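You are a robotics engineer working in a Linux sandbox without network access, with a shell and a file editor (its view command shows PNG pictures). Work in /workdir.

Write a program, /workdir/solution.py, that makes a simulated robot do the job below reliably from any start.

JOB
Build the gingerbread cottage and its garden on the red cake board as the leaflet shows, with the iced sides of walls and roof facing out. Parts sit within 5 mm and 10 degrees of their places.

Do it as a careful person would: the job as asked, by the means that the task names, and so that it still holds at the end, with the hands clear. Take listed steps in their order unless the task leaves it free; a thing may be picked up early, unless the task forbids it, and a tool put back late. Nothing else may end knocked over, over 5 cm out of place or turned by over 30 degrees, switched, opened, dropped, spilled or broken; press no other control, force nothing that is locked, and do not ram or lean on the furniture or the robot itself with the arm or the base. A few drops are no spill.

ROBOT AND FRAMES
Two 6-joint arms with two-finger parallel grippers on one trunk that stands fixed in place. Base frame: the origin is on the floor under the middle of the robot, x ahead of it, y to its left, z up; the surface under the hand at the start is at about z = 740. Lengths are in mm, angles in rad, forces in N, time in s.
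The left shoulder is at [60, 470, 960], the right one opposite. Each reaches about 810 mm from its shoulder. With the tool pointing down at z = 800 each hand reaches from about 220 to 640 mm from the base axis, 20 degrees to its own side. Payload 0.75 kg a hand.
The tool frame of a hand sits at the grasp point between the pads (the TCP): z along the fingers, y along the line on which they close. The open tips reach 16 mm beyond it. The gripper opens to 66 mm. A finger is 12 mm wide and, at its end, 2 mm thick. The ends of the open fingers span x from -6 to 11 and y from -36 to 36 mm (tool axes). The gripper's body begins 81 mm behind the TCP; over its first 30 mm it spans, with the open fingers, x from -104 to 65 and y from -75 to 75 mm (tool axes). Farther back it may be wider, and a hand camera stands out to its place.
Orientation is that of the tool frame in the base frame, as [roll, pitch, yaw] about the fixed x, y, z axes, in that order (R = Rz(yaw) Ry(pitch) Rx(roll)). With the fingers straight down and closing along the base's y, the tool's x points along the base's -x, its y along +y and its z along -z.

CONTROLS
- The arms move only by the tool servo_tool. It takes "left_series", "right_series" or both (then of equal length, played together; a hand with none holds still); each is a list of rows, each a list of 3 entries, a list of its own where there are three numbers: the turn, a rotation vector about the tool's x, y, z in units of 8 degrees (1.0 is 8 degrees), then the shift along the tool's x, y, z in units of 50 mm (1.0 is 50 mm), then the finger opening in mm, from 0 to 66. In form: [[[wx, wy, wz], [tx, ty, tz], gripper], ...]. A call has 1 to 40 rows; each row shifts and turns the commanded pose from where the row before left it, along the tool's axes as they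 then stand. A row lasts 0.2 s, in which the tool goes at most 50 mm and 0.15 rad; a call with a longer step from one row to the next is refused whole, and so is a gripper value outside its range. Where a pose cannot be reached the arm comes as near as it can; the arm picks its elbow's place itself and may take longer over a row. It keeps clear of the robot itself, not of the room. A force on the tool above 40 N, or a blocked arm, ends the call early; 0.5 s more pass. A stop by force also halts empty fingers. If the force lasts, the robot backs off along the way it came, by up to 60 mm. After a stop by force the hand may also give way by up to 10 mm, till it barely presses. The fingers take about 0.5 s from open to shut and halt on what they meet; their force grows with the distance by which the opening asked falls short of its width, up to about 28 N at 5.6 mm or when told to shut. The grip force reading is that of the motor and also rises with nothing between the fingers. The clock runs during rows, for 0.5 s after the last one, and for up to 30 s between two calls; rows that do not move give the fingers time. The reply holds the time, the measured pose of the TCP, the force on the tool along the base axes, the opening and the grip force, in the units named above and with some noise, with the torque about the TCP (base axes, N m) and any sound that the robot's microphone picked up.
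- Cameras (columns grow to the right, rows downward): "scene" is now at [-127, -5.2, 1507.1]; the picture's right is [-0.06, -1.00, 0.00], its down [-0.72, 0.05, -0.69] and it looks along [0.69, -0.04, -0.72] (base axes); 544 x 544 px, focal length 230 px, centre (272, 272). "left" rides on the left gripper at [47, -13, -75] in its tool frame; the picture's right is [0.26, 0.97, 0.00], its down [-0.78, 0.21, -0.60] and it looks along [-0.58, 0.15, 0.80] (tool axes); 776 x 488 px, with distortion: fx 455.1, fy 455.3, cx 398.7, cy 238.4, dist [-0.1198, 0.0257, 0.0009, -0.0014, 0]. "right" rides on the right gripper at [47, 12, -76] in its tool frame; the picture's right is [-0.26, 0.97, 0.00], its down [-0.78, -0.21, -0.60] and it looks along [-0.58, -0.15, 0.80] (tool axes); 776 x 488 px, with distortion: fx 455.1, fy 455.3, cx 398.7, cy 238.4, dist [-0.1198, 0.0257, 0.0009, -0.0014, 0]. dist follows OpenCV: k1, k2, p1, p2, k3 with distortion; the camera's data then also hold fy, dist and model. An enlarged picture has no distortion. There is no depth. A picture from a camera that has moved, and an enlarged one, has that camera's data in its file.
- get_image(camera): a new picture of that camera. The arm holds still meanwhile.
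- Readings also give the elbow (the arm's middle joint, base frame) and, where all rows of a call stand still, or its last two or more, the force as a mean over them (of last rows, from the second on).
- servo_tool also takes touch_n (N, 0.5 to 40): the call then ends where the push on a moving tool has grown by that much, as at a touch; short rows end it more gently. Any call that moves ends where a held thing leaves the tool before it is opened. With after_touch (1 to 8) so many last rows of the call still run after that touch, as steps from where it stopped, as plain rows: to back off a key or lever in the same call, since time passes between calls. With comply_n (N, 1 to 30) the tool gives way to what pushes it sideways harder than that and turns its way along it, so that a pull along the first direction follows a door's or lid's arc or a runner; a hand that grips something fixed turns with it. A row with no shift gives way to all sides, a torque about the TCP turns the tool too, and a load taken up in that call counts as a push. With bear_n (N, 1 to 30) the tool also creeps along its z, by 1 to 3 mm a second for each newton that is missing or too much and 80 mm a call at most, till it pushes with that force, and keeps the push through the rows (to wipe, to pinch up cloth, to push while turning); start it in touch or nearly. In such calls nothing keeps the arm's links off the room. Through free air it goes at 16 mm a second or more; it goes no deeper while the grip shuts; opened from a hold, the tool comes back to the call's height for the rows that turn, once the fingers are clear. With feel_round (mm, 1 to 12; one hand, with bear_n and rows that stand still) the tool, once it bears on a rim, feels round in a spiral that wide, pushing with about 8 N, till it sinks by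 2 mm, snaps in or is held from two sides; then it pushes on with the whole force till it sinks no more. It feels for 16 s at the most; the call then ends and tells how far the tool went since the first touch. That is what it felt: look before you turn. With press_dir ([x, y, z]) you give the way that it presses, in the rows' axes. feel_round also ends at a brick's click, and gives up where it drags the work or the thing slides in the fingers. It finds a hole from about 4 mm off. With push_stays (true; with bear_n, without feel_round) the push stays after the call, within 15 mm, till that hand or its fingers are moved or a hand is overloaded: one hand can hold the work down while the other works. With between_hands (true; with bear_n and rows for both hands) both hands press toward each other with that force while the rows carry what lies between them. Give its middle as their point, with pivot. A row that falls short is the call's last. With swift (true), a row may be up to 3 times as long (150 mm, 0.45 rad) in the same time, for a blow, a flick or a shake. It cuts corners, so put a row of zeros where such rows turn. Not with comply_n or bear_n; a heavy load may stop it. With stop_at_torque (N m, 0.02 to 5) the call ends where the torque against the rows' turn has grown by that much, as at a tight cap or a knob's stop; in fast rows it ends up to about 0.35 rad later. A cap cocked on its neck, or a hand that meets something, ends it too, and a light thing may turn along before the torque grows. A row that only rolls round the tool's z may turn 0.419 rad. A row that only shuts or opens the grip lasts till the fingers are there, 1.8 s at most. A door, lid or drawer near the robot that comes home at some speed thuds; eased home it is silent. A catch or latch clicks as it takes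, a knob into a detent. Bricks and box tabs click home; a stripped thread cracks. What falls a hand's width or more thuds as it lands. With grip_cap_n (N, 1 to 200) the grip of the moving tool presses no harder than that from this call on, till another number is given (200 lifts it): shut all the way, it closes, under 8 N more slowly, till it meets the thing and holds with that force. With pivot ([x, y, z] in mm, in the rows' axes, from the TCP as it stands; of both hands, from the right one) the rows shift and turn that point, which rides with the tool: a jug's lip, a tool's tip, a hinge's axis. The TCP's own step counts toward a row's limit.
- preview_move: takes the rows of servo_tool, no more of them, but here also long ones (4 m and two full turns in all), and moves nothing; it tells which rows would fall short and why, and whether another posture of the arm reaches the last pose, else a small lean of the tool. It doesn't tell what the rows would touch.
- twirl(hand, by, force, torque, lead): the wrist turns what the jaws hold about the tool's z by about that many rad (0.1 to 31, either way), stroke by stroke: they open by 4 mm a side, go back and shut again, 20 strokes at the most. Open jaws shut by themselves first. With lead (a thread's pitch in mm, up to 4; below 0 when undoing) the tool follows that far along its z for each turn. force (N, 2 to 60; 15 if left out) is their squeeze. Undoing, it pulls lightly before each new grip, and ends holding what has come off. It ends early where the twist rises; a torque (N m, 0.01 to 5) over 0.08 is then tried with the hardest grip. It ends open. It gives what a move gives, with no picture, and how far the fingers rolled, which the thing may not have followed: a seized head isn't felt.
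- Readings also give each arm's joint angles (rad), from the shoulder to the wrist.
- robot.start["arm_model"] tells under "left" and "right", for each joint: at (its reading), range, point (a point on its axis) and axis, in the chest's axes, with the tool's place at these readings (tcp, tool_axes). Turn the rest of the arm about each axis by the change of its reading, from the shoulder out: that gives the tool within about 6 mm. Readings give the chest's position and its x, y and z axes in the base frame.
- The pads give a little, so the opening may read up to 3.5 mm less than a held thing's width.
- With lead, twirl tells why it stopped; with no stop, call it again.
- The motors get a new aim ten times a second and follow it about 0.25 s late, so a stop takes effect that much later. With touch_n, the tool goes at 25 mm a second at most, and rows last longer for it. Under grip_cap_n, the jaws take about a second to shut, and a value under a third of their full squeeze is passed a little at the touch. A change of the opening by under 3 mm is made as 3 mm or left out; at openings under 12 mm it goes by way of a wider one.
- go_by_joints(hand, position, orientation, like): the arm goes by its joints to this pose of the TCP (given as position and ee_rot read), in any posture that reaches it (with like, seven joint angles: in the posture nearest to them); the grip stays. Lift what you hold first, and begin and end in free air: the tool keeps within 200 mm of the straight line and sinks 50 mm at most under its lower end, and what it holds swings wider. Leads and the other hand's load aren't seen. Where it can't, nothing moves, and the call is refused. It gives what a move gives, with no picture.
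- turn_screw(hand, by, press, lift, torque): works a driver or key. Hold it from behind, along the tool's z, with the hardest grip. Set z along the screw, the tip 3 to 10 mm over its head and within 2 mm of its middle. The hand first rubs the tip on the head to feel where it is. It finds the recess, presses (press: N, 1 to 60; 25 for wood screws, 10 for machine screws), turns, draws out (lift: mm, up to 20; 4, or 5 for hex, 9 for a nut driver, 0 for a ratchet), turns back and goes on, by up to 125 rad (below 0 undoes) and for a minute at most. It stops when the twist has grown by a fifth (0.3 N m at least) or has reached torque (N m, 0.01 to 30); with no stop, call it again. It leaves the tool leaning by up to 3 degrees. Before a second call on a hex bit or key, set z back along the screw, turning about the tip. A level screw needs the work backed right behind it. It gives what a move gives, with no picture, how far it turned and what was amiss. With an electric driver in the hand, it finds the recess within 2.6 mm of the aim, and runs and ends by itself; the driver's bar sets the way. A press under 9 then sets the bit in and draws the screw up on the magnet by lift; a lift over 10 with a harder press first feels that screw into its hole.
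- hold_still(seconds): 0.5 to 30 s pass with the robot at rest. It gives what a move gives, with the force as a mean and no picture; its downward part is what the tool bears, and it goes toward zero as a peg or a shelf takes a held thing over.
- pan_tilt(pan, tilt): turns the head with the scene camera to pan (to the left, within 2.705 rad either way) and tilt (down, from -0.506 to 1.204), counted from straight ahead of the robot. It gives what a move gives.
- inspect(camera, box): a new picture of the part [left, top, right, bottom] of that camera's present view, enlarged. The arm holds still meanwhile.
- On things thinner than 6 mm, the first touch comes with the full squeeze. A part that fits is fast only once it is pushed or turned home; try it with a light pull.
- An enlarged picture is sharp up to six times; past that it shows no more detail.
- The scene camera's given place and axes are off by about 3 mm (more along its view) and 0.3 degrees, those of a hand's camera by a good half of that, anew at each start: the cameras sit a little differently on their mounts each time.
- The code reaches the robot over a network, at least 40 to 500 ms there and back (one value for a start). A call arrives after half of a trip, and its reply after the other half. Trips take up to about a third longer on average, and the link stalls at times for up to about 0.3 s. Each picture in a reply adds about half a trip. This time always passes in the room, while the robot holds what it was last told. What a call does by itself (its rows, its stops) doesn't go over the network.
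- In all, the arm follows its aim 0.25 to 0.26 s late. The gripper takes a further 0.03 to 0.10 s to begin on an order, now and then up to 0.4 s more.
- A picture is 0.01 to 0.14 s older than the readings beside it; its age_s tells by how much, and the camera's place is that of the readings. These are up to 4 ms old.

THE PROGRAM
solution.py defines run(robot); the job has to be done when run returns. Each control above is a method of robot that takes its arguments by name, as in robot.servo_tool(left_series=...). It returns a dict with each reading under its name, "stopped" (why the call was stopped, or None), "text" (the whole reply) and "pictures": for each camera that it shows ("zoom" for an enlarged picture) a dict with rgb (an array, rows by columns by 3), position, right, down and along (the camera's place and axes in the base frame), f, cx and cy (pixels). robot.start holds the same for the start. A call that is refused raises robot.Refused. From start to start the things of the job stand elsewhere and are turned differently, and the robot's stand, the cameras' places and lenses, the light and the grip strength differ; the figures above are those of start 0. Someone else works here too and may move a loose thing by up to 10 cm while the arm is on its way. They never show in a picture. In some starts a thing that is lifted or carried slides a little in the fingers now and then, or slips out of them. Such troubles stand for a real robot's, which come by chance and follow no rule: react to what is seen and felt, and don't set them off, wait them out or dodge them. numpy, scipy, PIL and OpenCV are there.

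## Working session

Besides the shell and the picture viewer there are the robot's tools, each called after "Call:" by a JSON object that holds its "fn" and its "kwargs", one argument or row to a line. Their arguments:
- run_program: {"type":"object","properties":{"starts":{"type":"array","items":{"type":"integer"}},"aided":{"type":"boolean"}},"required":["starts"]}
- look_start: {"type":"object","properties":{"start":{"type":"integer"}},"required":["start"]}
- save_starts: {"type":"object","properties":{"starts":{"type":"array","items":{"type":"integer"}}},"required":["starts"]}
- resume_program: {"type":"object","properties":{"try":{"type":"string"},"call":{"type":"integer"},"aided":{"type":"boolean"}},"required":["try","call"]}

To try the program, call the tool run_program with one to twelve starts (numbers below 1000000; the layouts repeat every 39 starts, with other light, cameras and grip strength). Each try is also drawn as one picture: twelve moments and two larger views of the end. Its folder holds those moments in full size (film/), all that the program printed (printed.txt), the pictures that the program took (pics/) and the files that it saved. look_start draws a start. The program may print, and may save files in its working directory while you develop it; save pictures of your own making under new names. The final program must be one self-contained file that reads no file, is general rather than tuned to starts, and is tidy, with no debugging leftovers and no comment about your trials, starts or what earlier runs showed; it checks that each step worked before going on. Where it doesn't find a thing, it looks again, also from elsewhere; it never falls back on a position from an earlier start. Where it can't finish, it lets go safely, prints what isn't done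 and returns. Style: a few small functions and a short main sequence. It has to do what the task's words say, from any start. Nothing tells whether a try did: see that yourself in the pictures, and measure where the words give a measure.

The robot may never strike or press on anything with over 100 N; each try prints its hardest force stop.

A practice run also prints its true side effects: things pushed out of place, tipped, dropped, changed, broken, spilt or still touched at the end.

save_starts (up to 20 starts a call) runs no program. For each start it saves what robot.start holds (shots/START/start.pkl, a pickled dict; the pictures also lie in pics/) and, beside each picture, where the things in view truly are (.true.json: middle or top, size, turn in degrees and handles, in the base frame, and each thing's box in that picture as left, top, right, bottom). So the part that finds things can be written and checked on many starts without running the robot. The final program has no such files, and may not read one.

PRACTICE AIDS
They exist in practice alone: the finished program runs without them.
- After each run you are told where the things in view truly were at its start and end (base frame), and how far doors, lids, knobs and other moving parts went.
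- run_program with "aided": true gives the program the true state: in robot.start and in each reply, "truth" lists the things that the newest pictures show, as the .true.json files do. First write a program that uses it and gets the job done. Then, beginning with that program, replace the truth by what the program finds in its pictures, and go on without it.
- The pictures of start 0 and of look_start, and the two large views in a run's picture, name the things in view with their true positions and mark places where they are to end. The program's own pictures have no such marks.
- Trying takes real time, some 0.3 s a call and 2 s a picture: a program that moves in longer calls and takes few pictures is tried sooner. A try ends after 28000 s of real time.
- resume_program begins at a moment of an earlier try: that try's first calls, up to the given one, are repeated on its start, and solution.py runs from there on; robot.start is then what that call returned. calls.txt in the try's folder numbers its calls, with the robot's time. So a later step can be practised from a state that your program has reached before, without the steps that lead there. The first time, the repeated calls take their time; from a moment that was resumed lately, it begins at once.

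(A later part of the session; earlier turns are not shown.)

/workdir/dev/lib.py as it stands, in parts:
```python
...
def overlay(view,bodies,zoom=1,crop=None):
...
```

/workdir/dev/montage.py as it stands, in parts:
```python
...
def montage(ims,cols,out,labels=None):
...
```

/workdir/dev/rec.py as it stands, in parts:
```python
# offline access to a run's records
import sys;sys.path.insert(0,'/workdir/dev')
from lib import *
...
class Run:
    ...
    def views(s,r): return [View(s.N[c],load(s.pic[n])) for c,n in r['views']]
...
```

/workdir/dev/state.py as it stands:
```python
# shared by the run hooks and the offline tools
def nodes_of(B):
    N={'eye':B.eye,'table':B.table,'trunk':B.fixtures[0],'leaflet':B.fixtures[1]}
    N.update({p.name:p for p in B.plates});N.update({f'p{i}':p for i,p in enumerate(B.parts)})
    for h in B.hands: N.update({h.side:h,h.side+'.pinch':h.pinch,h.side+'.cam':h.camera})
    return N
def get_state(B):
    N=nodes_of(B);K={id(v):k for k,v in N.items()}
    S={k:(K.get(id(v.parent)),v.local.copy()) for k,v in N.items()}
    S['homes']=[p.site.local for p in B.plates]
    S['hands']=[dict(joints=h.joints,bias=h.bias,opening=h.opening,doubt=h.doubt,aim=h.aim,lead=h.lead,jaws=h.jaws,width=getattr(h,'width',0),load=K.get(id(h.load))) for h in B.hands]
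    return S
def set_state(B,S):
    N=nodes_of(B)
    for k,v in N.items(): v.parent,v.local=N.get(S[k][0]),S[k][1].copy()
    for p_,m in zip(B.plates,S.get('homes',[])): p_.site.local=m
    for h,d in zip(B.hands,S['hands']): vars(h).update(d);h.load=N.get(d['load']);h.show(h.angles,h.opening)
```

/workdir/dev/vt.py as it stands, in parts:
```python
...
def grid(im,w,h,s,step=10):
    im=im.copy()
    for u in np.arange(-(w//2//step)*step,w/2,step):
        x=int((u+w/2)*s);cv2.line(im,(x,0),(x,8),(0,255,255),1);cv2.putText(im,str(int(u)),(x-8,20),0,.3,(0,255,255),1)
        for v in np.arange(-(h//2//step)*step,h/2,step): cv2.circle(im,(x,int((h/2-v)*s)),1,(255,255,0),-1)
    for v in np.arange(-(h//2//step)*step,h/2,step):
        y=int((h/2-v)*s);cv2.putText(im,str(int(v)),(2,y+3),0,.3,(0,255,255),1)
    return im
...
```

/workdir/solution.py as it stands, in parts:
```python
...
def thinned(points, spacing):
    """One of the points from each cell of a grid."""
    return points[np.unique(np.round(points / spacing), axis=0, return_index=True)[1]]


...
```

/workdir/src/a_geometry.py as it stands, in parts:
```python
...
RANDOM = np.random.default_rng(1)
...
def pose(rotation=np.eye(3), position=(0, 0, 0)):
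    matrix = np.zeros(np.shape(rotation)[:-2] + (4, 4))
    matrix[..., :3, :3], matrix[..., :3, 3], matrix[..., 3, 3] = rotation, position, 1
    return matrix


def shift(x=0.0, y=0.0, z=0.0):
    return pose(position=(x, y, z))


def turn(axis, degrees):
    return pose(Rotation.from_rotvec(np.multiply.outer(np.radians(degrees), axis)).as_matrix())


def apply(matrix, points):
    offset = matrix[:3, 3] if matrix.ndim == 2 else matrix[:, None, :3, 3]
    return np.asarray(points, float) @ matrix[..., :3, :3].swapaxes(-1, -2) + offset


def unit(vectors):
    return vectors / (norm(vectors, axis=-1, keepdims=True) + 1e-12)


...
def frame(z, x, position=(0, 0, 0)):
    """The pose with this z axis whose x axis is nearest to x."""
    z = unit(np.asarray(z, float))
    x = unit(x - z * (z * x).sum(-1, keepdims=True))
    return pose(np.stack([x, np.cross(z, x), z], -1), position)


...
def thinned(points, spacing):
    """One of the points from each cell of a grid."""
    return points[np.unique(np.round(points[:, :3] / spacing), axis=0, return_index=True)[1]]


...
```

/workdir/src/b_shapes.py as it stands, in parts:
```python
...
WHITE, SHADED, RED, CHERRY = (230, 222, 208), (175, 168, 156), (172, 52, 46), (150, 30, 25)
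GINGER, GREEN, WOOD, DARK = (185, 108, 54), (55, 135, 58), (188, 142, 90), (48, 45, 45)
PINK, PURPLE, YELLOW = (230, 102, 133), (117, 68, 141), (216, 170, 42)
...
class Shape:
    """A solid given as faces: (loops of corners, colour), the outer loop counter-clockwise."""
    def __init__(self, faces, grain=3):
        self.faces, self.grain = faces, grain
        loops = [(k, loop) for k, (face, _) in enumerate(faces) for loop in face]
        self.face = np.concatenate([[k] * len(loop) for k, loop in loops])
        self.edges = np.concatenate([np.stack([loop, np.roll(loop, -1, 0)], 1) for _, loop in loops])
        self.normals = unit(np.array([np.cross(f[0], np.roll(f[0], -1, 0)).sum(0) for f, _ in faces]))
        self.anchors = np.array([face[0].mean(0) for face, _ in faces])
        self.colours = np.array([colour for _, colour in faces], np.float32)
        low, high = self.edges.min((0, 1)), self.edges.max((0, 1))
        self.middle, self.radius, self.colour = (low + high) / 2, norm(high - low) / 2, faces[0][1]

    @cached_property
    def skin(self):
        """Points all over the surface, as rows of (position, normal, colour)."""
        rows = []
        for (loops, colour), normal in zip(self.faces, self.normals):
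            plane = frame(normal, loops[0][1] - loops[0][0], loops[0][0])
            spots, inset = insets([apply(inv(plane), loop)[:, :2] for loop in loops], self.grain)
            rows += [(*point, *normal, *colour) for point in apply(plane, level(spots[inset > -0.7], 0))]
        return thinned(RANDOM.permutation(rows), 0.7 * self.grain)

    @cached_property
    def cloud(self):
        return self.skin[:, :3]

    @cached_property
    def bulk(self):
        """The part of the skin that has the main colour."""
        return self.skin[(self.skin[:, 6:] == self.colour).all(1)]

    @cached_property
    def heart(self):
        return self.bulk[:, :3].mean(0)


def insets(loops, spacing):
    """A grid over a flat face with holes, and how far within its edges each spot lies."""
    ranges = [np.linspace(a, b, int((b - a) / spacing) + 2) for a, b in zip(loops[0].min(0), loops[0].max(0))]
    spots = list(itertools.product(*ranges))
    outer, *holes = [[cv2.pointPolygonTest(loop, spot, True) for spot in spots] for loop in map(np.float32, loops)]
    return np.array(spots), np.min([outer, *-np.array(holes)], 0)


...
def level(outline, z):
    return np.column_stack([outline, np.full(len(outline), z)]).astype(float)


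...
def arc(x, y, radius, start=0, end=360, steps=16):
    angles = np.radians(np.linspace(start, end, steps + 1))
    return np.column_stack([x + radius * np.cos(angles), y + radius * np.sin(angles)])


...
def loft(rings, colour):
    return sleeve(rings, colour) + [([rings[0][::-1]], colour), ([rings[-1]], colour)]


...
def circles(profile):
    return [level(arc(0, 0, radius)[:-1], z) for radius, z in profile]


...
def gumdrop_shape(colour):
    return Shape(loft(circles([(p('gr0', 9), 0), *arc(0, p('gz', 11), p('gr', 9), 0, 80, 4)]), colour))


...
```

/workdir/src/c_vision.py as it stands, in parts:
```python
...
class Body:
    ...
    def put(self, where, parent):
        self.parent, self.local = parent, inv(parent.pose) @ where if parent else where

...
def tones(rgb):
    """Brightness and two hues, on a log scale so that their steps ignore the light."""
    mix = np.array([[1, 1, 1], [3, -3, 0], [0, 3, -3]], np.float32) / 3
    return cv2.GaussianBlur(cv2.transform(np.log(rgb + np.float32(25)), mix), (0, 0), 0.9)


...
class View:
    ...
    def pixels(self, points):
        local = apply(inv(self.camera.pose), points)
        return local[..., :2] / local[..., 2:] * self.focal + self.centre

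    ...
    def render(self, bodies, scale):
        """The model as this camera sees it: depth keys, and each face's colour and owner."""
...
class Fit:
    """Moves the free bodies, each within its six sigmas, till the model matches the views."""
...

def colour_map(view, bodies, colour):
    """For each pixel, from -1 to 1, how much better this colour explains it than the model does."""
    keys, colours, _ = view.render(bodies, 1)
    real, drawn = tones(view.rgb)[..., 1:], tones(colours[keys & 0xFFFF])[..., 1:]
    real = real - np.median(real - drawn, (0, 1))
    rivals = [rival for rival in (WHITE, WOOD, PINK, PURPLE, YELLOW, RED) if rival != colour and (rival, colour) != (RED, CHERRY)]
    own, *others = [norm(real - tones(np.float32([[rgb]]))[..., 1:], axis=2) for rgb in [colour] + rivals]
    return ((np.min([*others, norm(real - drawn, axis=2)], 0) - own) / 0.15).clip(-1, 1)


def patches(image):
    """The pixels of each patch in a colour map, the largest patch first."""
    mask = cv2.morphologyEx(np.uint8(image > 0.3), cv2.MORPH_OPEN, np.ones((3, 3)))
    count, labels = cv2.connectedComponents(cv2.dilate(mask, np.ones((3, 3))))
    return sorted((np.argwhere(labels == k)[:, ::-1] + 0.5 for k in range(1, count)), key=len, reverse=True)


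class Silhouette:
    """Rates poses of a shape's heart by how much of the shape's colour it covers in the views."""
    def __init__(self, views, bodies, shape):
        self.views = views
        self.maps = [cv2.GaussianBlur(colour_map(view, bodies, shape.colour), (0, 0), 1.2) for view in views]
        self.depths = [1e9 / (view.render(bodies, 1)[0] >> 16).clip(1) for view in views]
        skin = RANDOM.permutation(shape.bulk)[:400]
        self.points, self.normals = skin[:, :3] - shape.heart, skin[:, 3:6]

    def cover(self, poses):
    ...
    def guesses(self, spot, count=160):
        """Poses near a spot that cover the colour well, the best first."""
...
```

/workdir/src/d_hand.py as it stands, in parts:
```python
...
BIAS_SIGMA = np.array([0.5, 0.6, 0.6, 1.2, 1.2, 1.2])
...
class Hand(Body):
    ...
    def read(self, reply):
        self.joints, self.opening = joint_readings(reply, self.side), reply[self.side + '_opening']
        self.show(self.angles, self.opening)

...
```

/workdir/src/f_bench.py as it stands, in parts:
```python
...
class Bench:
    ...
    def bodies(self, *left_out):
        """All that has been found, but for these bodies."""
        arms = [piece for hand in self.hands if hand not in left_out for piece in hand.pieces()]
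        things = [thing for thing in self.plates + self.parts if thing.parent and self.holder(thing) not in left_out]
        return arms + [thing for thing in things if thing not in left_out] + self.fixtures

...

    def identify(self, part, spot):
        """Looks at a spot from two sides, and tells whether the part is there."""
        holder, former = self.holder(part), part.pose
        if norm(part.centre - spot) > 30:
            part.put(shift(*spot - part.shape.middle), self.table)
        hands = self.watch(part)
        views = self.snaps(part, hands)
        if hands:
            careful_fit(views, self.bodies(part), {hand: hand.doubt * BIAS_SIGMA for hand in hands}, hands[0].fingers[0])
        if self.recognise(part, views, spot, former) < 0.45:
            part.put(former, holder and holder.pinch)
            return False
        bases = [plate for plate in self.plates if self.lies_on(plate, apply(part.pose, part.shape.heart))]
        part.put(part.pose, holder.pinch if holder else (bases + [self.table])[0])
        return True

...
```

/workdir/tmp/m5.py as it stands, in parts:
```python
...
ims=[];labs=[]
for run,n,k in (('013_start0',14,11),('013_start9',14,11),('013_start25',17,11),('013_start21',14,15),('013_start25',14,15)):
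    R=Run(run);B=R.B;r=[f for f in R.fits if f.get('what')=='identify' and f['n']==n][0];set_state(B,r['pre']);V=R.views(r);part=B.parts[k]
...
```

```bash
cd /workdir && DBG=1 W=gum O=a python dev/idt.py 013_start21 013_start29 2>&1 | head -120 | cut -c1-100 | awk '/^   ev/{k++; if(k<=12) print; next}{k=0;print}'
```

```text
   ev 0 sup 0.00 cover 0.000 sunk 73.8 [0.  0.  9.3] [ 0.  0. 10.]
   ev 68 sup 0.88 cover 0.422 sunk 0.0 [256.1 -85.5 750.5] [-1. -3. 10.]
   ev 57 sup 0.80 cover 0.409 sunk 0.0 [256.9 -86.  750.3] [ 0. -4.  9.]
   ev 53 sup 0.81 cover 0.420 sunk 0.3 [255.4 -84.  747.1] [-7.  5.  5.]
   ev 70 sup 0.91 cover 0.421 sunk 0.0 [256.2 -85.6 750.3] [-1. -3.  9.]
   ev 71 sup 0.90 cover 0.424 sunk 0.0 [255.9 -85.6 750.4] [-1. -3. 10.]
   ev 58 sup 0.81 cover 0.398 sunk 0.4 [257.4 -85.3 747.3] [ 5. -7.  5.]
   ev 48 sup 0.71 cover 0.405 sunk 0.4 [255.5 -84.3 746.9] [-8.  4.  5.]
   ev 50 sup 0.78 cover 0.385 sunk 0.4 [257.3 -85.  747.3] [ 6. -6.  6.]
   ev 64 sup 0.84 cover 0.397 sunk 0.3 [255.4 -83.1 747.8] [-7.  5.  4.]
   ev 20 sup 0.64 cover 0.360 sunk 0.0 [255.8 -83.2 748.3] [-10.  -2.  -0.]
   ev 7 sup 0.52 cover 0.340 sunk 0.0 [254.9 -84.  748.2] [ 2. 10.  1.]
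21 14 purple sup 0.90 agr 0.82 z 751 tilt 17 [-4.1  2.3  2. ] 92 3s
   ev 0 sup 0.00 cover -0.225 sunk 73.8 [0.  0.  9.3] [ 0.  0. 10.]
   ev 73 sup 0.90 cover 0.463 sunk 0.0 [ 275.2 -225.   760.8] [-1.  1. 10.]
   ev 75 sup 0.91 cover 0.448 sunk 0.0 [ 274.9 -224.8  760.9] [-1.  1. 10.]
   ev 65 sup 0.89 cover 0.455 sunk 0.0 [ 275.2 -225.1  760.6] [-1.  0. 10.]
   ev 26 sup 0.66 cover 0.430 sunk 0.0 [ 275.4 -224.   759.2] [ -1. -10.  -1.]
   ev 44 sup 0.70 cover 0.443 sunk 0.2 [ 275.3 -224.5  760.6] [-0. -5.  9.]
   ev 32 sup 0.68 cover 0.422 sunk 0.0 [ 275.8 -224.   759.2] [ -0. -10.  -1.]
   ev 20 sup 0.64 cover 0.421 sunk 0.4 [ 274.1 -224.3  758.6] [-7.  4.  5.]
   ev 76 sup 0.89 cover 0.445 sunk 0.0 [ 275.7 -225.1  760.7] [-0.  0. 10.]
   ev 13 sup 0.54 cover 0.400 sunk 0.1 [ 276.1 -224.8  758.5] [ 3. -9.  3.]
   ev 6 sup 0.54 cover 0.398 sunk 0.0 [ 275.3 -223.9  759.8] [-6. -3. -7.]
   ev 19 sup 0.61 cover 0.401 sunk 0.6 [ 274.2 -224.5  757.4] [-7.  4.  6.]
21 17 purple sup 0.89 agr 0.69 z 761 tilt 2  4s
   ev 0 sup 0.00 cover 0.000 sunk 73.8 [ 0.  -0.   9.3] [ 0.  0. 10.]
   ev 36 sup 0.70 cover 0.491 sunk 0.2 [ 596.  -241.3  748.9] [-3.  3.  9.]
   ev 36 sup 0.70 cover 0.482 sunk 0.2 [ 595.4 -241.6  748.8] [-3.  3.  9.]
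   ev 33 sup 0.65 cover 0.455 sunk 0.4 [ 595.1 -242.3  746.4] [-9.  0.  4.]
   ev 27 sup 0.62 cover 0.462 sunk 0.4 [ 596.6 -240.   747.2] [ 5. -4.  8.]
   ev 35 sup 0.65 cover 0.465 sunk 0.3 [ 594.5 -242.4  747.3] [-9. -0.  3.]
   ev 8 sup 0.54 cover 0.459 sunk 0.5 [ 594.8 -240.5  746.6] [-3. -7.  6.]
   ev 33 sup 0.62 cover 0.468 sunk 0.4 [ 596.7 -241.5  747.2] [5. 3. 8.]
   ev 17 sup 0.60 cover 0.445 sunk 0.6 [ 595.4 -241.   745.2] [-2. -9.  4.]
   ev 37 sup 0.71 cover 0.458 sunk 0.2 [ 597.3 -241.8  747.9] [-1.  4.  9.]
   ev 16 sup 0.59 cover 0.469 sunk 0.3 [ 593.4 -241.   748.3] [-8. -2.  6.]
   ev 27 sup 0.60 cover 0.446 sunk 0.4 [ 596.6 -242.2  747.1] [4. 1. 9.]
21 33 yellow sup 0.70 agr 0.62 z 749 tilt 24  4s
   ev 0 sup 0.00 cover -0.232 sunk 73.8 [ 0.  -0.   9.3] [ 0.  0. 10.]
   ev 76 sup 0.87 cover 0.361 sunk 0.0 [ 522.8 -264.7  762.2] [-1.  0. 10.]
   ev 69 sup 0.90 cover 0.337 sunk 0.0 [ 524.1 -265.6  761. ] [-0. -0. 10.]
   ev 62 sup 0.79 cover 0.356 sunk 0.0 [ 522.7 -264.7  762.4] [-2.  1. 10.]
   ev 35 sup 0.68 cover 0.326 sunk 0.4 [ 523.  -264.5  758. ] [-9.  4.  3.]
   ev 71 sup 0.89 cover 0.352 sunk 0.0 [ 522.8 -264.4  761.9] [-1.  0. 10.]
   ev 18 sup 0.58 cover 0.325 sunk 0.1 [ 522.8 -264.8  759. ] [  3. -10.   1.]
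   ev 42 sup 0.71 cover 0.301 sunk 0.1 [ 524.2 -267.4  759.6] [ 1. -1. 10.]
   ev 38 sup 0.71 cover 0.304 sunk 0.5 [ 525.5 -265.5  758.5] [ 5. -2.  8.]
   ev 69 sup 0.86 cover 0.349 sunk 0.0 [ 522.6 -264.5  762.2] [-1.  1. 10.]
   ev 30 sup 0.67 cover 0.296 sunk 0.3 [ 523.8 -264.3  757.3] [-8. -4. -5.]
   ev 67 sup 0.88 cover 0.351 sunk 0.0 [ 523.5 -265.1  761.5] [-0.  0. 10.]
21 36 yellow sup 0.87 agr 0.66 z 763 tilt 7  5s
   ev 0 sup 0.00 cover -0.403 sunk 73.8 [ 0.  -0.   9.3] [ 0.  0. 10.]
   ev 45 sup 0.72 cover 0.437 sunk 0.0 [ 511.8 -199.7  753.3] [-2. -2. 10.]
   ev 30 sup 0.62 cover 0.439 sunk 0.0 [ 511.6 -199.8  753.3] [-2. -2. 10.]
   ev 35 sup 0.68 cover 0.436 sunk 0.0 [ 512.1 -198.3  749.9] [-8.  5.  4.]
   ev 39 sup 0.71 cover 0.422 sunk 0.0 [ 512.5 -199.7  752.8] [-1. -7.  7.]
   ev 37 sup 0.68 cover 0.439 sunk 0.0 [ 511.8 -199.8  753.2] [-3. -1.  9.]
   ev 33 sup 0.65 cover 0.420 sunk 0.0 [ 512.5 -200.   752.6] [ 1. -3.  9.]
   ev 28 sup 0.63 cover 0.416 sunk 0.0 [ 511.2 -199.2  752.7] [-0. -8.  6.]
   ev 15 sup 0.58 cover 0.420 sunk 0.1 [ 512.  -198.4  749.9] [-6.  7.  5.]
   ev 29 sup 0.60 cover 0.421 sunk 0.0 [ 512.1 -198.2  749.7] [-8.  5.  3.]
   ev 2 sup 0.48 cover 0.399 sunk 0.0 [ 511.6 -198.7  753.8] [ -2. -10.  -0.]
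   ev 26 sup 0.59 cover 0.425 sunk 0.0 [ 511.9 -199.6  752.8] [-2. -7.  7.]
29 14 purple sup 0.72 agr 0.76 z 754 tilt 14 [ 5.7 -6.8  3.9] 153 4s
   ev 0 sup 0.00 cover -0.230 sunk 73.8 [ 0.  -0.   9.3] [ 0.  0. 10.]
   ev 88 sup 0.96 cover 0.494 sunk 0.0 [ 506.4 -331.7  761.4] [-1.  0. 10.]
   ev 91 sup 0.96 cover 0.483 sunk 0.0 [ 506.5 -331.9  761.3] [-1.  0. 10.]
   ev 91 sup 0.96 cover 0.487 sunk 0.0 [ 506.4 -331.8  761.4] [-1.  0. 10.]
   ev 26 sup 0.62 cover 0.444 sunk 0.2 [ 506.4 -330.9  757.6] [  1. -10.  -0.]
   ev 32 sup 0.65 cover 0.448 sunk 0.3 [ 506.  -331.6  757.7] [-9.  4.  2.]
   ev 57 sup 0.78 cover 0.417 sunk 0.2 [ 508.4 -333.5  759.5] [ 2. -1. 10.]
   ev 32 sup 0.66 cover 0.408 sunk 0.3 [ 506.9 -331.   758.3] [-4. -2. -9.]
   ev 92 sup 0.96 cover 0.481 sunk 0.0 [ 506.4 -331.7  761.4] [-1.  1. 10.]
   ev 20 sup 0.56 cover 0.428 sunk 0.5 [ 507.2 -331.6  757.6] [ 2. -8.  6.]
   ev 85 sup 0.96 cover 0.475 sunk 0.0 [ 506.9 -332.   761.3] [-0. -0. 10.]
   ev 87 sup 0.96 cover 0.477 sunk 0.0 [ 506.4 -331.7  761.4] [-1.  1. 10.]
```

View /workdir/tmp/a.png

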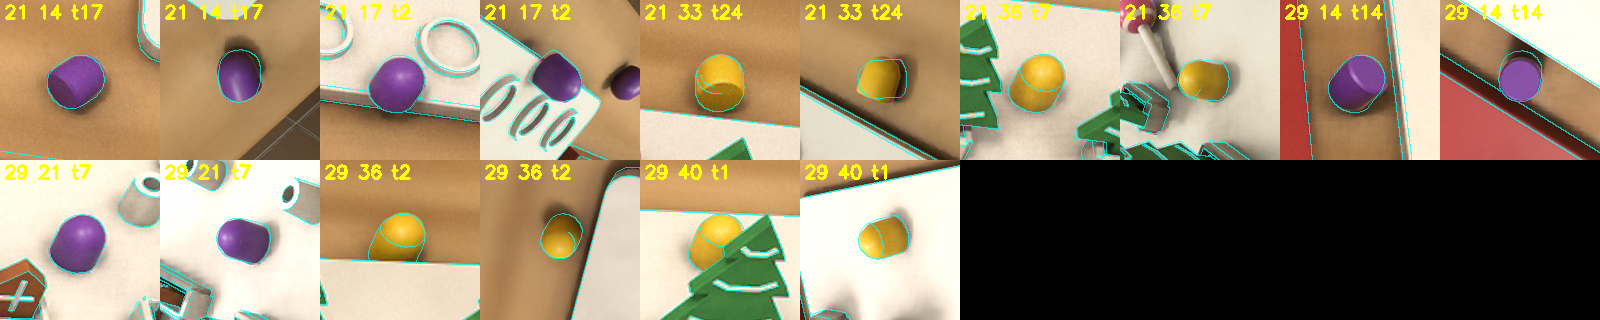

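```bash
cd /workdir && cat > tmp/m6.py <<'E'
import sys;sys.path.insert(0,'/workdir/dev')
from rec import *
ims=[];labs=[]
for run,n,k in (('013_start21',14,15),('013_start21',33,17),('013_start29',14,15),('013_start34',14,15),('013_start25',14,15),('013_start21',17,15)):
    R=Run(run);B=R.B;r=[f for f in R.fits if f.get('what')=='identify' and f['n']==n][0]
    set_state(B,r['pre']);V=R.views(r);part=B.parts[k]
    for p_ in B.parts[11:13]+B.parts[15:]: p_.parent=None
    hands=[v.camera.parent for v in V[1:]];Fit(V,B.bodies(part),{h:h.doubt*BIAS_SIGMA for h in hands})
    S=Silhouette(V,B.bodies(part),part.shape);g=S.guesses(r['spot']);part.put(g[0]@shift(*-part.shape.heart),B.table)
    print(run,n,g[0][:3,2]*10,S.cover(g[:1]),[t for t in r['truth'] if 'gum' in t['name']][:1])
    for v,m in zip(V,S.maps):
        u=np.round(v.pixels(part.centre)).astype(int);h=45;c=np.s_[u[1]-h:u[1]+h,u[0]-h:u[0]+h]
        for im in (v.rgb[...,::-1],np.repeat(np.uint8(m*127+128)[...,None],3,2),overlay(v,B.bodies())):
            ims.append(cv2.resize(im[c],(250,250),interpolation=cv2.INTER_CUBIC));labs.append('')
montage(ims,6,'/workdir/tmp/a.png',labs)
E
python tmp/m6.py
```

```text
013_start21 14 [ 3.  -6.8  6.7] [0.4] [{'name': 'gumdrop', 'centre': [260.0, -88.0, 749.0], 'size': [18.0, 18.0, 20.0], 'yaw': -131.0, 'tilt': 92, 'foot_top_z': [736.0, 762.0]}]
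013_start21 33 [-2.4  4.3  8.7] [0.5] [{'name': 'gumdrop', 'centre': [260.0, -88.0, 749.0], 'size': [18.0, 18.0, 20.0], 'yaw': -131.0, 'tilt': 92, 'foot_top_z': [736.0, 762.0]}]
013_start29 14 [-1.4 -4.9  8.6] [0.5] [{'name': 'gumdrop', 'centre': [506.0, -193.0, 750.0], 'size': [18.0, 18.0, 20.0], 'yaw': -25.0, 'tilt': 153, 'foot_top_z': [735.0, 764.0]}]
013_start34 14 [ 4.7 -6.9  5.5] [0.4] [{'name': 'gumdrop', 'centre': [431.0, -209.0, 749.0], 'size': [18.0, 18.0, 20.0], 'yaw': -64.0, 'tilt': 92, 'foot_top_z': [736.0, 762.0]}]
013_start25 14 [-4.8  5.1  7.1] [0.4] [{'name': 'gumdrop', 'centre': [499.0, -299.0, 749.0], 'size': [18.0, 18.0, 20.0], 'yaw': 0.0, 'tilt': 92, 'foot_top_z': [735.0, 762.0]}]
013_start21 17 [-1.3  1.1  9.9] [0.5] [{'name': 'gumdrop', 'centre': [260.0, -88.0, 749.0], 'size': [18.0, 18.0, 20.0], 'yaw': -131.0, 'tilt': 92, 'foot_top_z': [736.0, 762.0]}]
```

View /workdir/tmp/a.png

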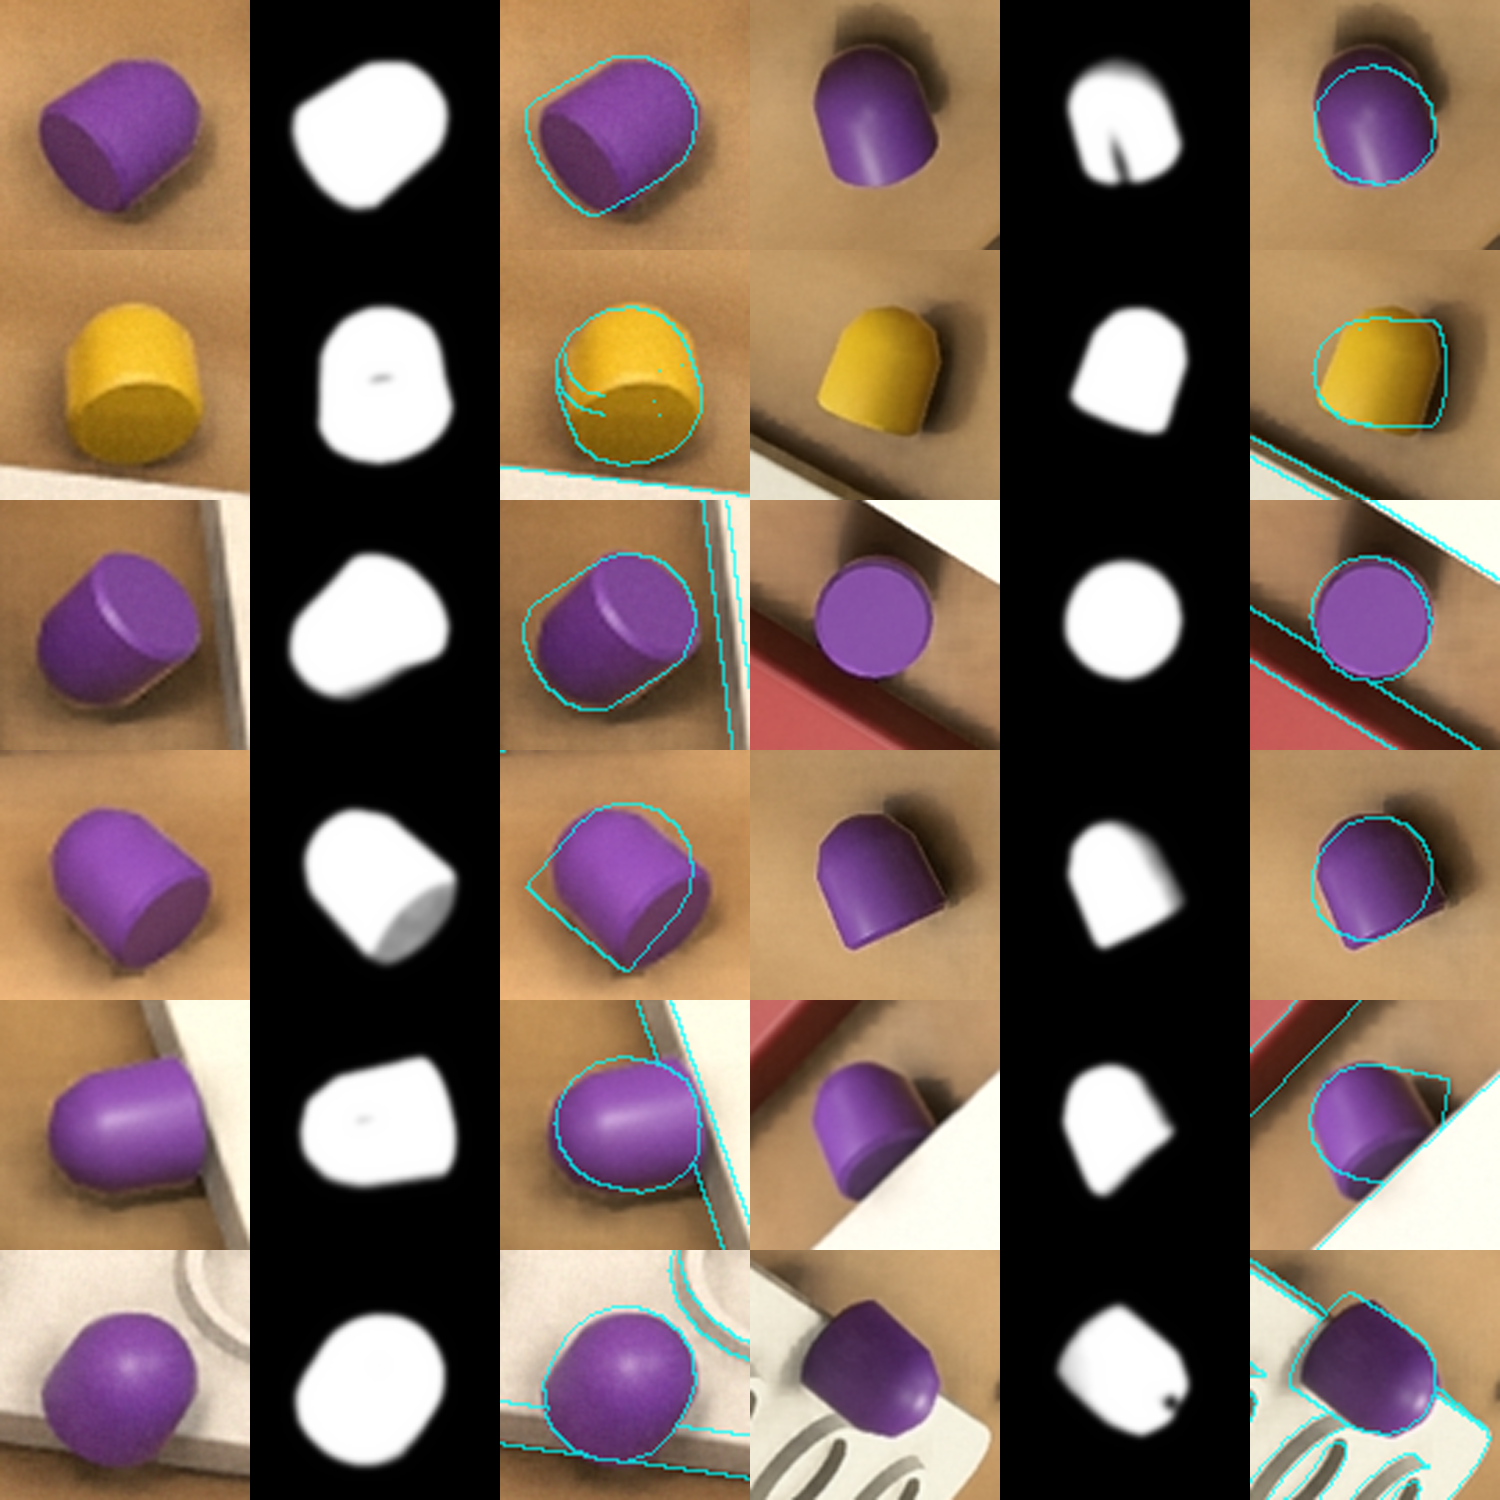

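```bash
cd /workdir && python - <<'E'
s=open('src/b_shapes.py').read()
a=s.index("    @cached_property\n    def skin");b=s.index("def insets")
s=s[:a]+'''    @cached_property
    def patches(self):
        """For each face, a grid of points on it."""
        grids = []
        for (loops, _), normal in zip(self.faces, self.normals):
            plane = frame(normal, loops[0][1] - loops[0][0], loops[0][0])
            spots, inset = insets([apply(inv(plane), loop)[:, :2] for loop in loops], self.grain)
            grids.append(apply(plane, level(spots[inset > -0.7], 0)))
        return grids

    @cached_property
    def cloud(self):
        return thinned(np.concatenate(self.patches), 0.7 * self.grain)

    @cached_property
    def skin(self):
        """Points spread evenly over the faces of the main colour, and their normals."""
        face = np.repeat(range(len(self.faces)), [len(patch) for patch in self.patches])
        areas = np.cumsum((self.areas * (self.colours == self.colour).all(1))[face] / np.bincount(face)[face])
        picks = np.searchsorted(areas, np.linspace(0.001, 0.999, 500) * areas[-1])
        return np.concatenate(self.patches)[picks], self.normals[face[picks]]

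    @cached_property
    def heart(self):
        return self.skin[0].mean(0)


'''+s[b:]
s=s.replace('''        self.normals = unit(np.array([np.cross(f[0], np.roll(f[0], -1, 0)).sum(0) for f, _ in faces]))
''','''        spans = np.array([np.cross(face[0], np.roll(face[0], -1, 0)).sum(0) for face, _ in faces])
        self.normals, self.areas = unit(spans), norm(spans, axis=1) / 2
''').replace("self.patches","self.grids").replace("def patches","def grids").replace("len(patch) for patch","len(grid) for grid")
open('src/b_shapes.py','w').write(s)
s=open('src/a_geometry.py').read()
s=s.replace("np.unique(np.round(points[:, :3] / spacing), axis=0","np.unique(np.round(points / spacing), axis=0")
open('src/a_geometry.py','w').write(s)
s=open('src/c_vision.py').read()
s=s.replace('''        skin = RANDOM.permutation(shape.bulk)[:400]
        self.points, self.normals = skin[:, :3] - shape.heart, skin[:, 3:6]
''','''        self.points, self.normals = shape.skin[0] - shape.heart, shape.skin[1]
''')
open('src/c_vision.py','w').write(s)
E
python tmp/m6.py | cut -c1-60
```

```text
013_start21 14 [ 1.1 -6.4  7.6] [0.4] [{'name': 'gumdrop', '
013_start21 33 [ 9.4  2.3 -2.7] [0.4] [{'name': 'gumdrop', '
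013_start29 14 [ 1.1 -6.1  7.9] [0.4] [{'name': 'gumdrop', '
013_start34 14 [-4.2  3.5  8.4] [0.3] [{'name': 'gumdrop', '
013_start25 14 [-4.6  5.6  6.8] [0.4] [{'name': 'gumdrop', '
013_start21 17 [-1.6  1.7  9.7] [0.4] [{'name': 'gumdrop', '
```

View /workdir/tmp/a.png

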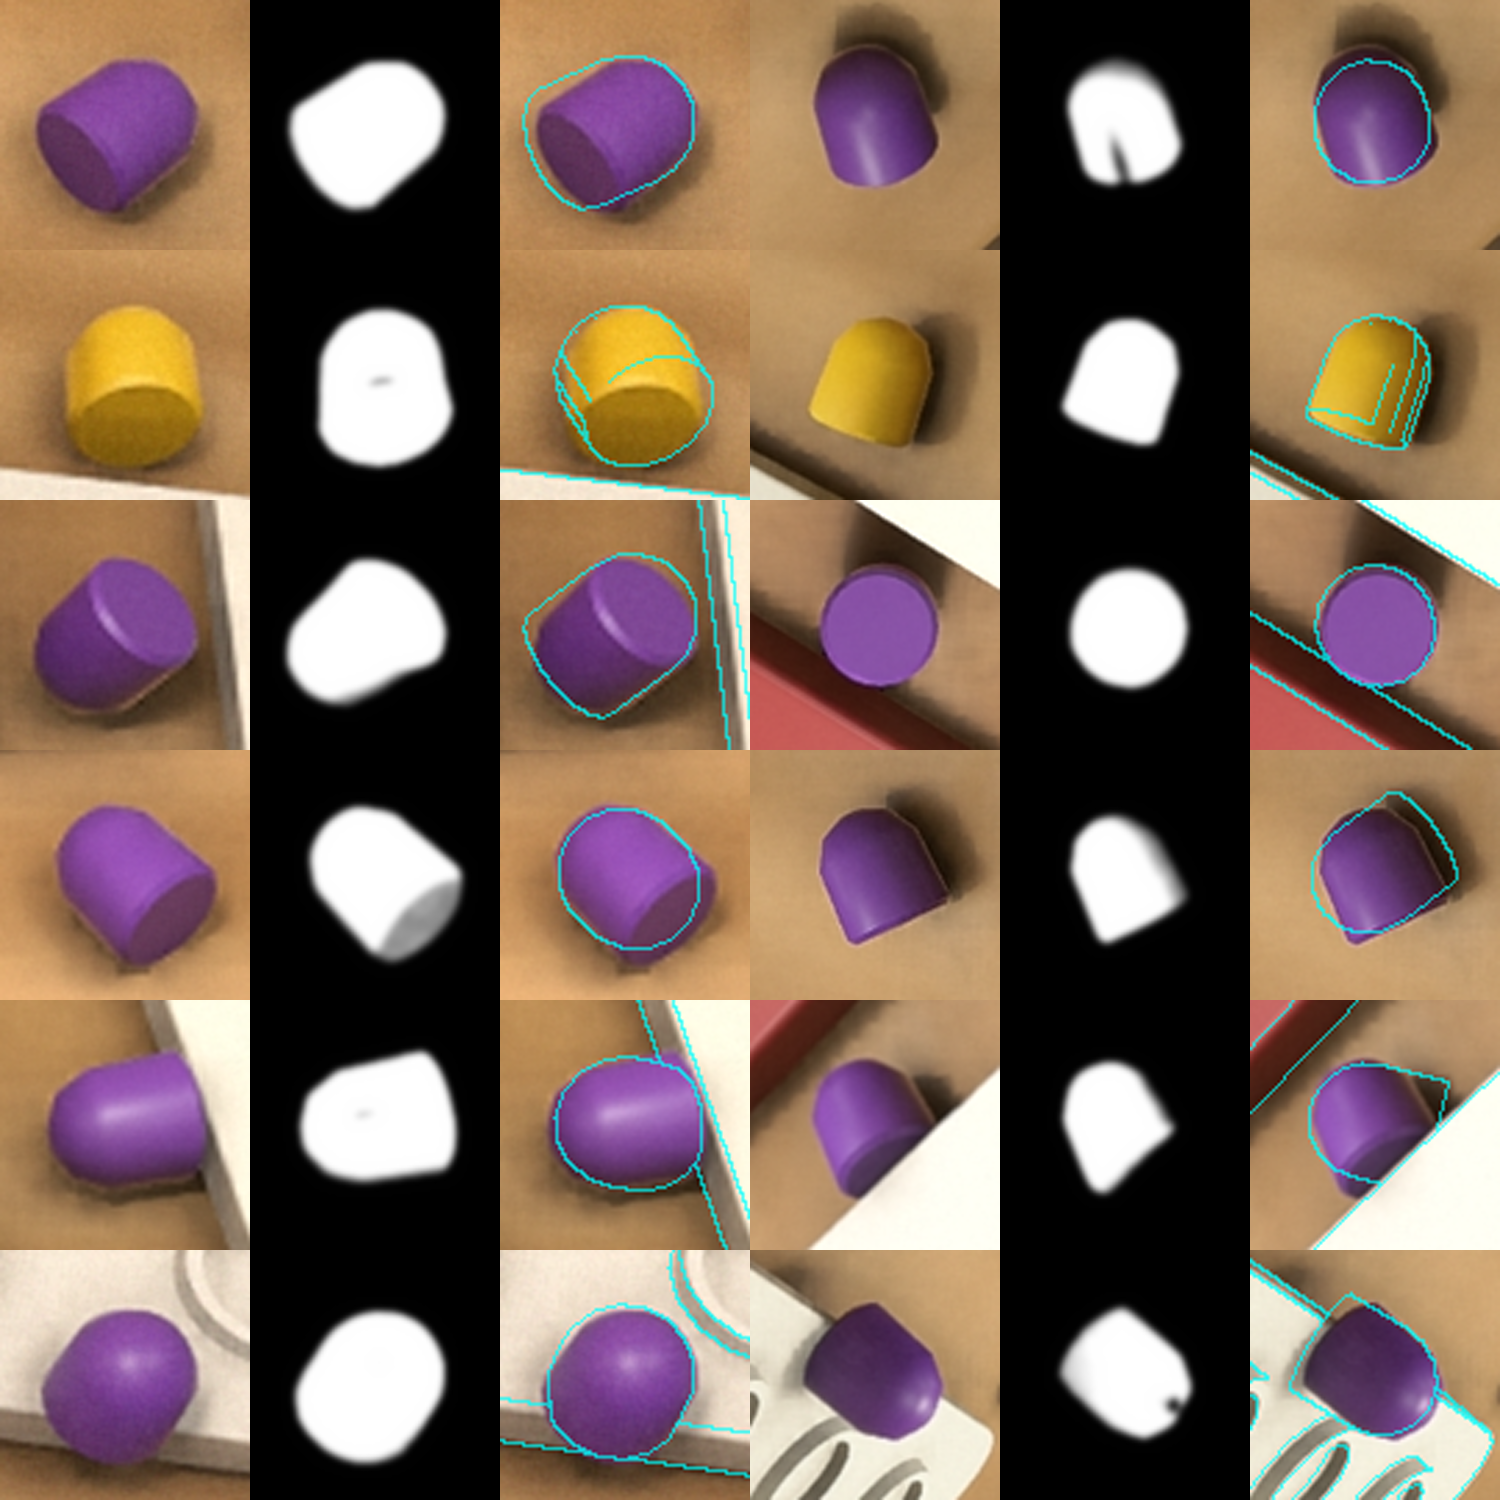

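```bash
cd /workdir && cat > tmp/m7.py <<'E'
import sys;sys.path.insert(0,'/workdir/dev')
from rec import *
from scipy.optimize import minimize
np.set_printoptions(precision=2)
for run,n,k in (('013_start21',14,15),('013_start34',14,15),('013_start25',14,15)):
    R=Run(run);B=R.B;r=[f for f in R.fits if f.get('what')=='identify' and f['n']==n][0]
    set_state(B,r['pre']);V=R.views(r);part=B.parts[k]
    for p_ in B.parts[11:13]+B.parts[15:]: p_.parent=None
    hands=[v.camera.parent for v in V[1:]];Fit(V,B.bodies(part),{h:h.doubt*BIAS_SIGMA for h in hands})
    S=Silhouette(V,B.bodies(part),part.shape);g=S.guesses(r['spot']);print(run,S.cover(g[:1]),g[0][:3,2:].T)
    Ss=[Silhouette([v],B.bodies(part),part.shape) for v in V]
    print('single',[s.cover(g[:1]) for s in Ss],[ (s.maps[0]>0).sum()*(norm(g[0][:3,3]-v.camera.pose[:3,3])/v.focal)**2 for s,v in zip(Ss,V)],part.shape.areas.sum())
    for yaw in range(0,360,30):
        R0=shift(*g[0][:3,3])@turn(Z,yaw)@turn(Y,92);P=pose(np.tile(np.eye(3),(3000,1,1)),RANDOM.normal(size=(3000,3))*1.5)@R0
        print(yaw,S.cover(P).max().round(3),[s.cover(P).max().round(3) for s in Ss])
E
python tmp/m7.py
```

```text
013_start21 [0.37] [[  0.11  -0.64   0.76]
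 [256.19 -84.09 749.07]]
single [array([0.21]), array([0.17])] [np.float64(321.0099902596138), np.float64(605.840006201447)] 1360.865621383399
0 0.305 [np.float64(0.185), np.float64(0.131)]
30 0.305 [np.float64(0.184), np.float64(0.128)]
60 0.305 [np.float64(0.19), np.float64(0.125)]
90 0.302 [np.float64(0.194), np.float64(0.116)]
120 0.322 [np.float64(0.204), np.float64(0.124)]
150 0.323 [np.float64(0.208), np.float64(0.122)]
180 0.313 [np.float64(0.193), np.float64(0.127)]
210 0.301 [np.float64(0.184), np.float64(0.123)]
240 0.3 [np.float64(0.183), np.float64(0.124)]
270 0.315 [np.float64(0.196), np.float64(0.125)]
300 0.333 [np.float64(0.208), np.float64(0.13)]
330 0.325 [np.float64(0.207), np.float64(0.129)]
013_start34 [0.32] [[  -0.34    0.46    0.82]
 [ 428.42 -206.44  746.94]]
single [array([0.2]), array([0.12])] [np.float64(314.87916196445565), np.float64(236.78692970607239)] 1360.865621383399
0 0.268 [np.float64(0.158), np.float64(0.118)]
30 0.296 [np.float64(0.177), np.float64(0.132)]
60 0.276 [np.float64(0.172), np.float64(0.118)]
90 0.258 [np.float64(0.163), np.float64(0.11)]
120 0.259 [np.float64(0.156), np.float64(0.116)]
150 0.253 [np.float64(0.154), np.float64(0.111)]
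180 0.274 [np.float64(0.166), np.float64(0.124)]
210 0.28 [np.float64(0.172), np.float64(0.129)]
240 0.276 [np.float64(0.178), np.float64(0.119)]
270 0.263 [np.float64(0.162), np.float64(0.114)]
300 0.261 [np.float64(0.153), np.float64(0.12)]
330 0.256 [np.float64(0.149), np.float64(0.116)]
013_start25 [0.36] [[  -0.53    0.53    0.66]
 [ 501.45 -305.23  747.6 ]]
single [array([0.22]), array([0.13])] [np.float64(322.6599378604247), np.float64(223.5373545135097)] 1360.865621383399
0 0.268 [np.float64(0.173), np.float64(0.103)]
30 0.289 [np.float64(0.186), np.float64(0.118)]
60 0.319 [np.float64(0.202), np.float64(0.129)]
90 0.344 [np.float64(0.207), np.float64(0.148)]
120 0.323 [np.float64(0.2), np.float64(0.138)]
150 0.292 [np.float64(0.183), np.float64(0.122)]
180 0.288 [np.float64(0.183), np.float64(0.114)]
210 0.292 [np.float64(0.185), np.float64(0.118)]
240 0.309 [np.float64(0.205), np.float64(0.12)]
270 0.311 [np.float64(0.208), np.float64(0.133)]
300 0.309 [np.float64(0.199), np.float64(0.13)]
330 0.281 [np.float64(0.177), np.float64(0.112)]
```

```bash
cd /workdir && python - <<'E'
s=open('src/b_shapes.py').read()
a=s.index("    @cached_property\n    def grids");b=s.index("    @cached_property\n    def heart")
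s=s[:a]+'''    def grid(self, face, spacing, inset):
        """Points on a face that lie this far within its edges."""
        loops = self.faces[face][0]
        plane = frame(self.normals[face], loops[0][1] - loops[0][0], loops[0][0])
        spots, within = insets([apply(inv(plane), loop)[:, :2] for loop in loops], spacing)
        return apply(plane, level(spots[within > inset], 0))

    @cached_property
    def cloud(self):
        """Points all over the surface, its edges included."""
        return thinned(np.vstack([self.grid(k, self.grain, -0.7) for k in range(len(self.faces))]), 0.7 * self.grain)

    @cached_property
    def skin(self):
        """Points spread evenly over the faces of the main colour, and their normals."""
        faces = np.nonzero((self.colours == self.colour).all(1))[0]
        spacing = (self.areas[faces].sum() / 6000) ** 0.5
        grids = [self.grid(k, spacing, 0.1) for k in faces]
        face = np.repeat(faces, [len(grid) for grid in grids])
        areas = np.cumsum(self.areas[face] / np.bincount(face)[face])
        picks = np.searchsorted(areas, np.linspace(0.001, 0.999, 600) * areas[-1])
        return np.vstack(grids)[picks], self.normals[face[picks]]

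'''+s[b:]
s=s.replace("    return Shape(loft(circles([(p('gr0', 9), 0), *arc(0, p('gz', 11), p('gr', 9), 0, 80, 4)]), colour))",
"    return Shape(loft(circles([(p('ua', 8.9), 0), (p('ub', 8.5), p('uc', 12)), (p('ud', 6.6), p('ue', 16.6)), (p('uf', 3.3), p('ug', 19.3)), (0.5, p('uh', 20))]), colour))")
open('src/b_shapes.py','w').write(s)
s=open('src/c_vision.py').read()
a=s.index("def colour_map");b=s.index("def patches")
s=s[:a]+'''def colour_map(view, bodies, colour):
    """For each pixel, from -1 to 1, how much better this colour explains it than the model or another colour does."""
    keys, colours, _ = view.render(bodies, 1)
    real, light = tones(view.rgb), view.rgb.mean(2, np.float32, keepdims=True)

    def misfit(paint):
        paint = np.float32(paint)
        return (real - tones(paint * light / paint.mean(-1, keepdims=True)))[..., 1:]

    rivals = {WHITE, WOOD, PINK, PURPLE, YELLOW, RED} - {colour, RED if colour == CHERRY else colour}
    drawn, own, *others = [misfit(paint) for paint in (colours[keys & 0xFFFF], colour, *rivals)]
    own, *others = norm(np.array([own, drawn, *others]) - np.median(drawn, (0, 1)), axis=3)
    return ((np.min(others, 0) - own) / 0.12).clip(-1, 1)


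'''+s[b:]
open('src/c_vision.py','w').write(s)
E
python tmp/m6.py | cut -c1-60
```

```text
013_start21 14 [ 4.3 -7.3  5.3] [0.4] [{'name': 'gumdrop', '
013_start21 33 [10.  -0.   0.3] [0.6] [{'name': 'gumdrop', '
013_start29 14 [ 0.4  4.9 -8.7] [0.5] [{'name': 'gumdrop', '
013_start34 14 [-9.  -3.6 -2.6] [0.4] [{'name': 'gumdrop', '
013_start25 14 [-0.1  9.9 -1. ] [0.4] [{'name': 'gumdrop', '
013_start21 17 [-0.6  0.5 10. ] [0.5] [{'name': 'gumdrop', '
```

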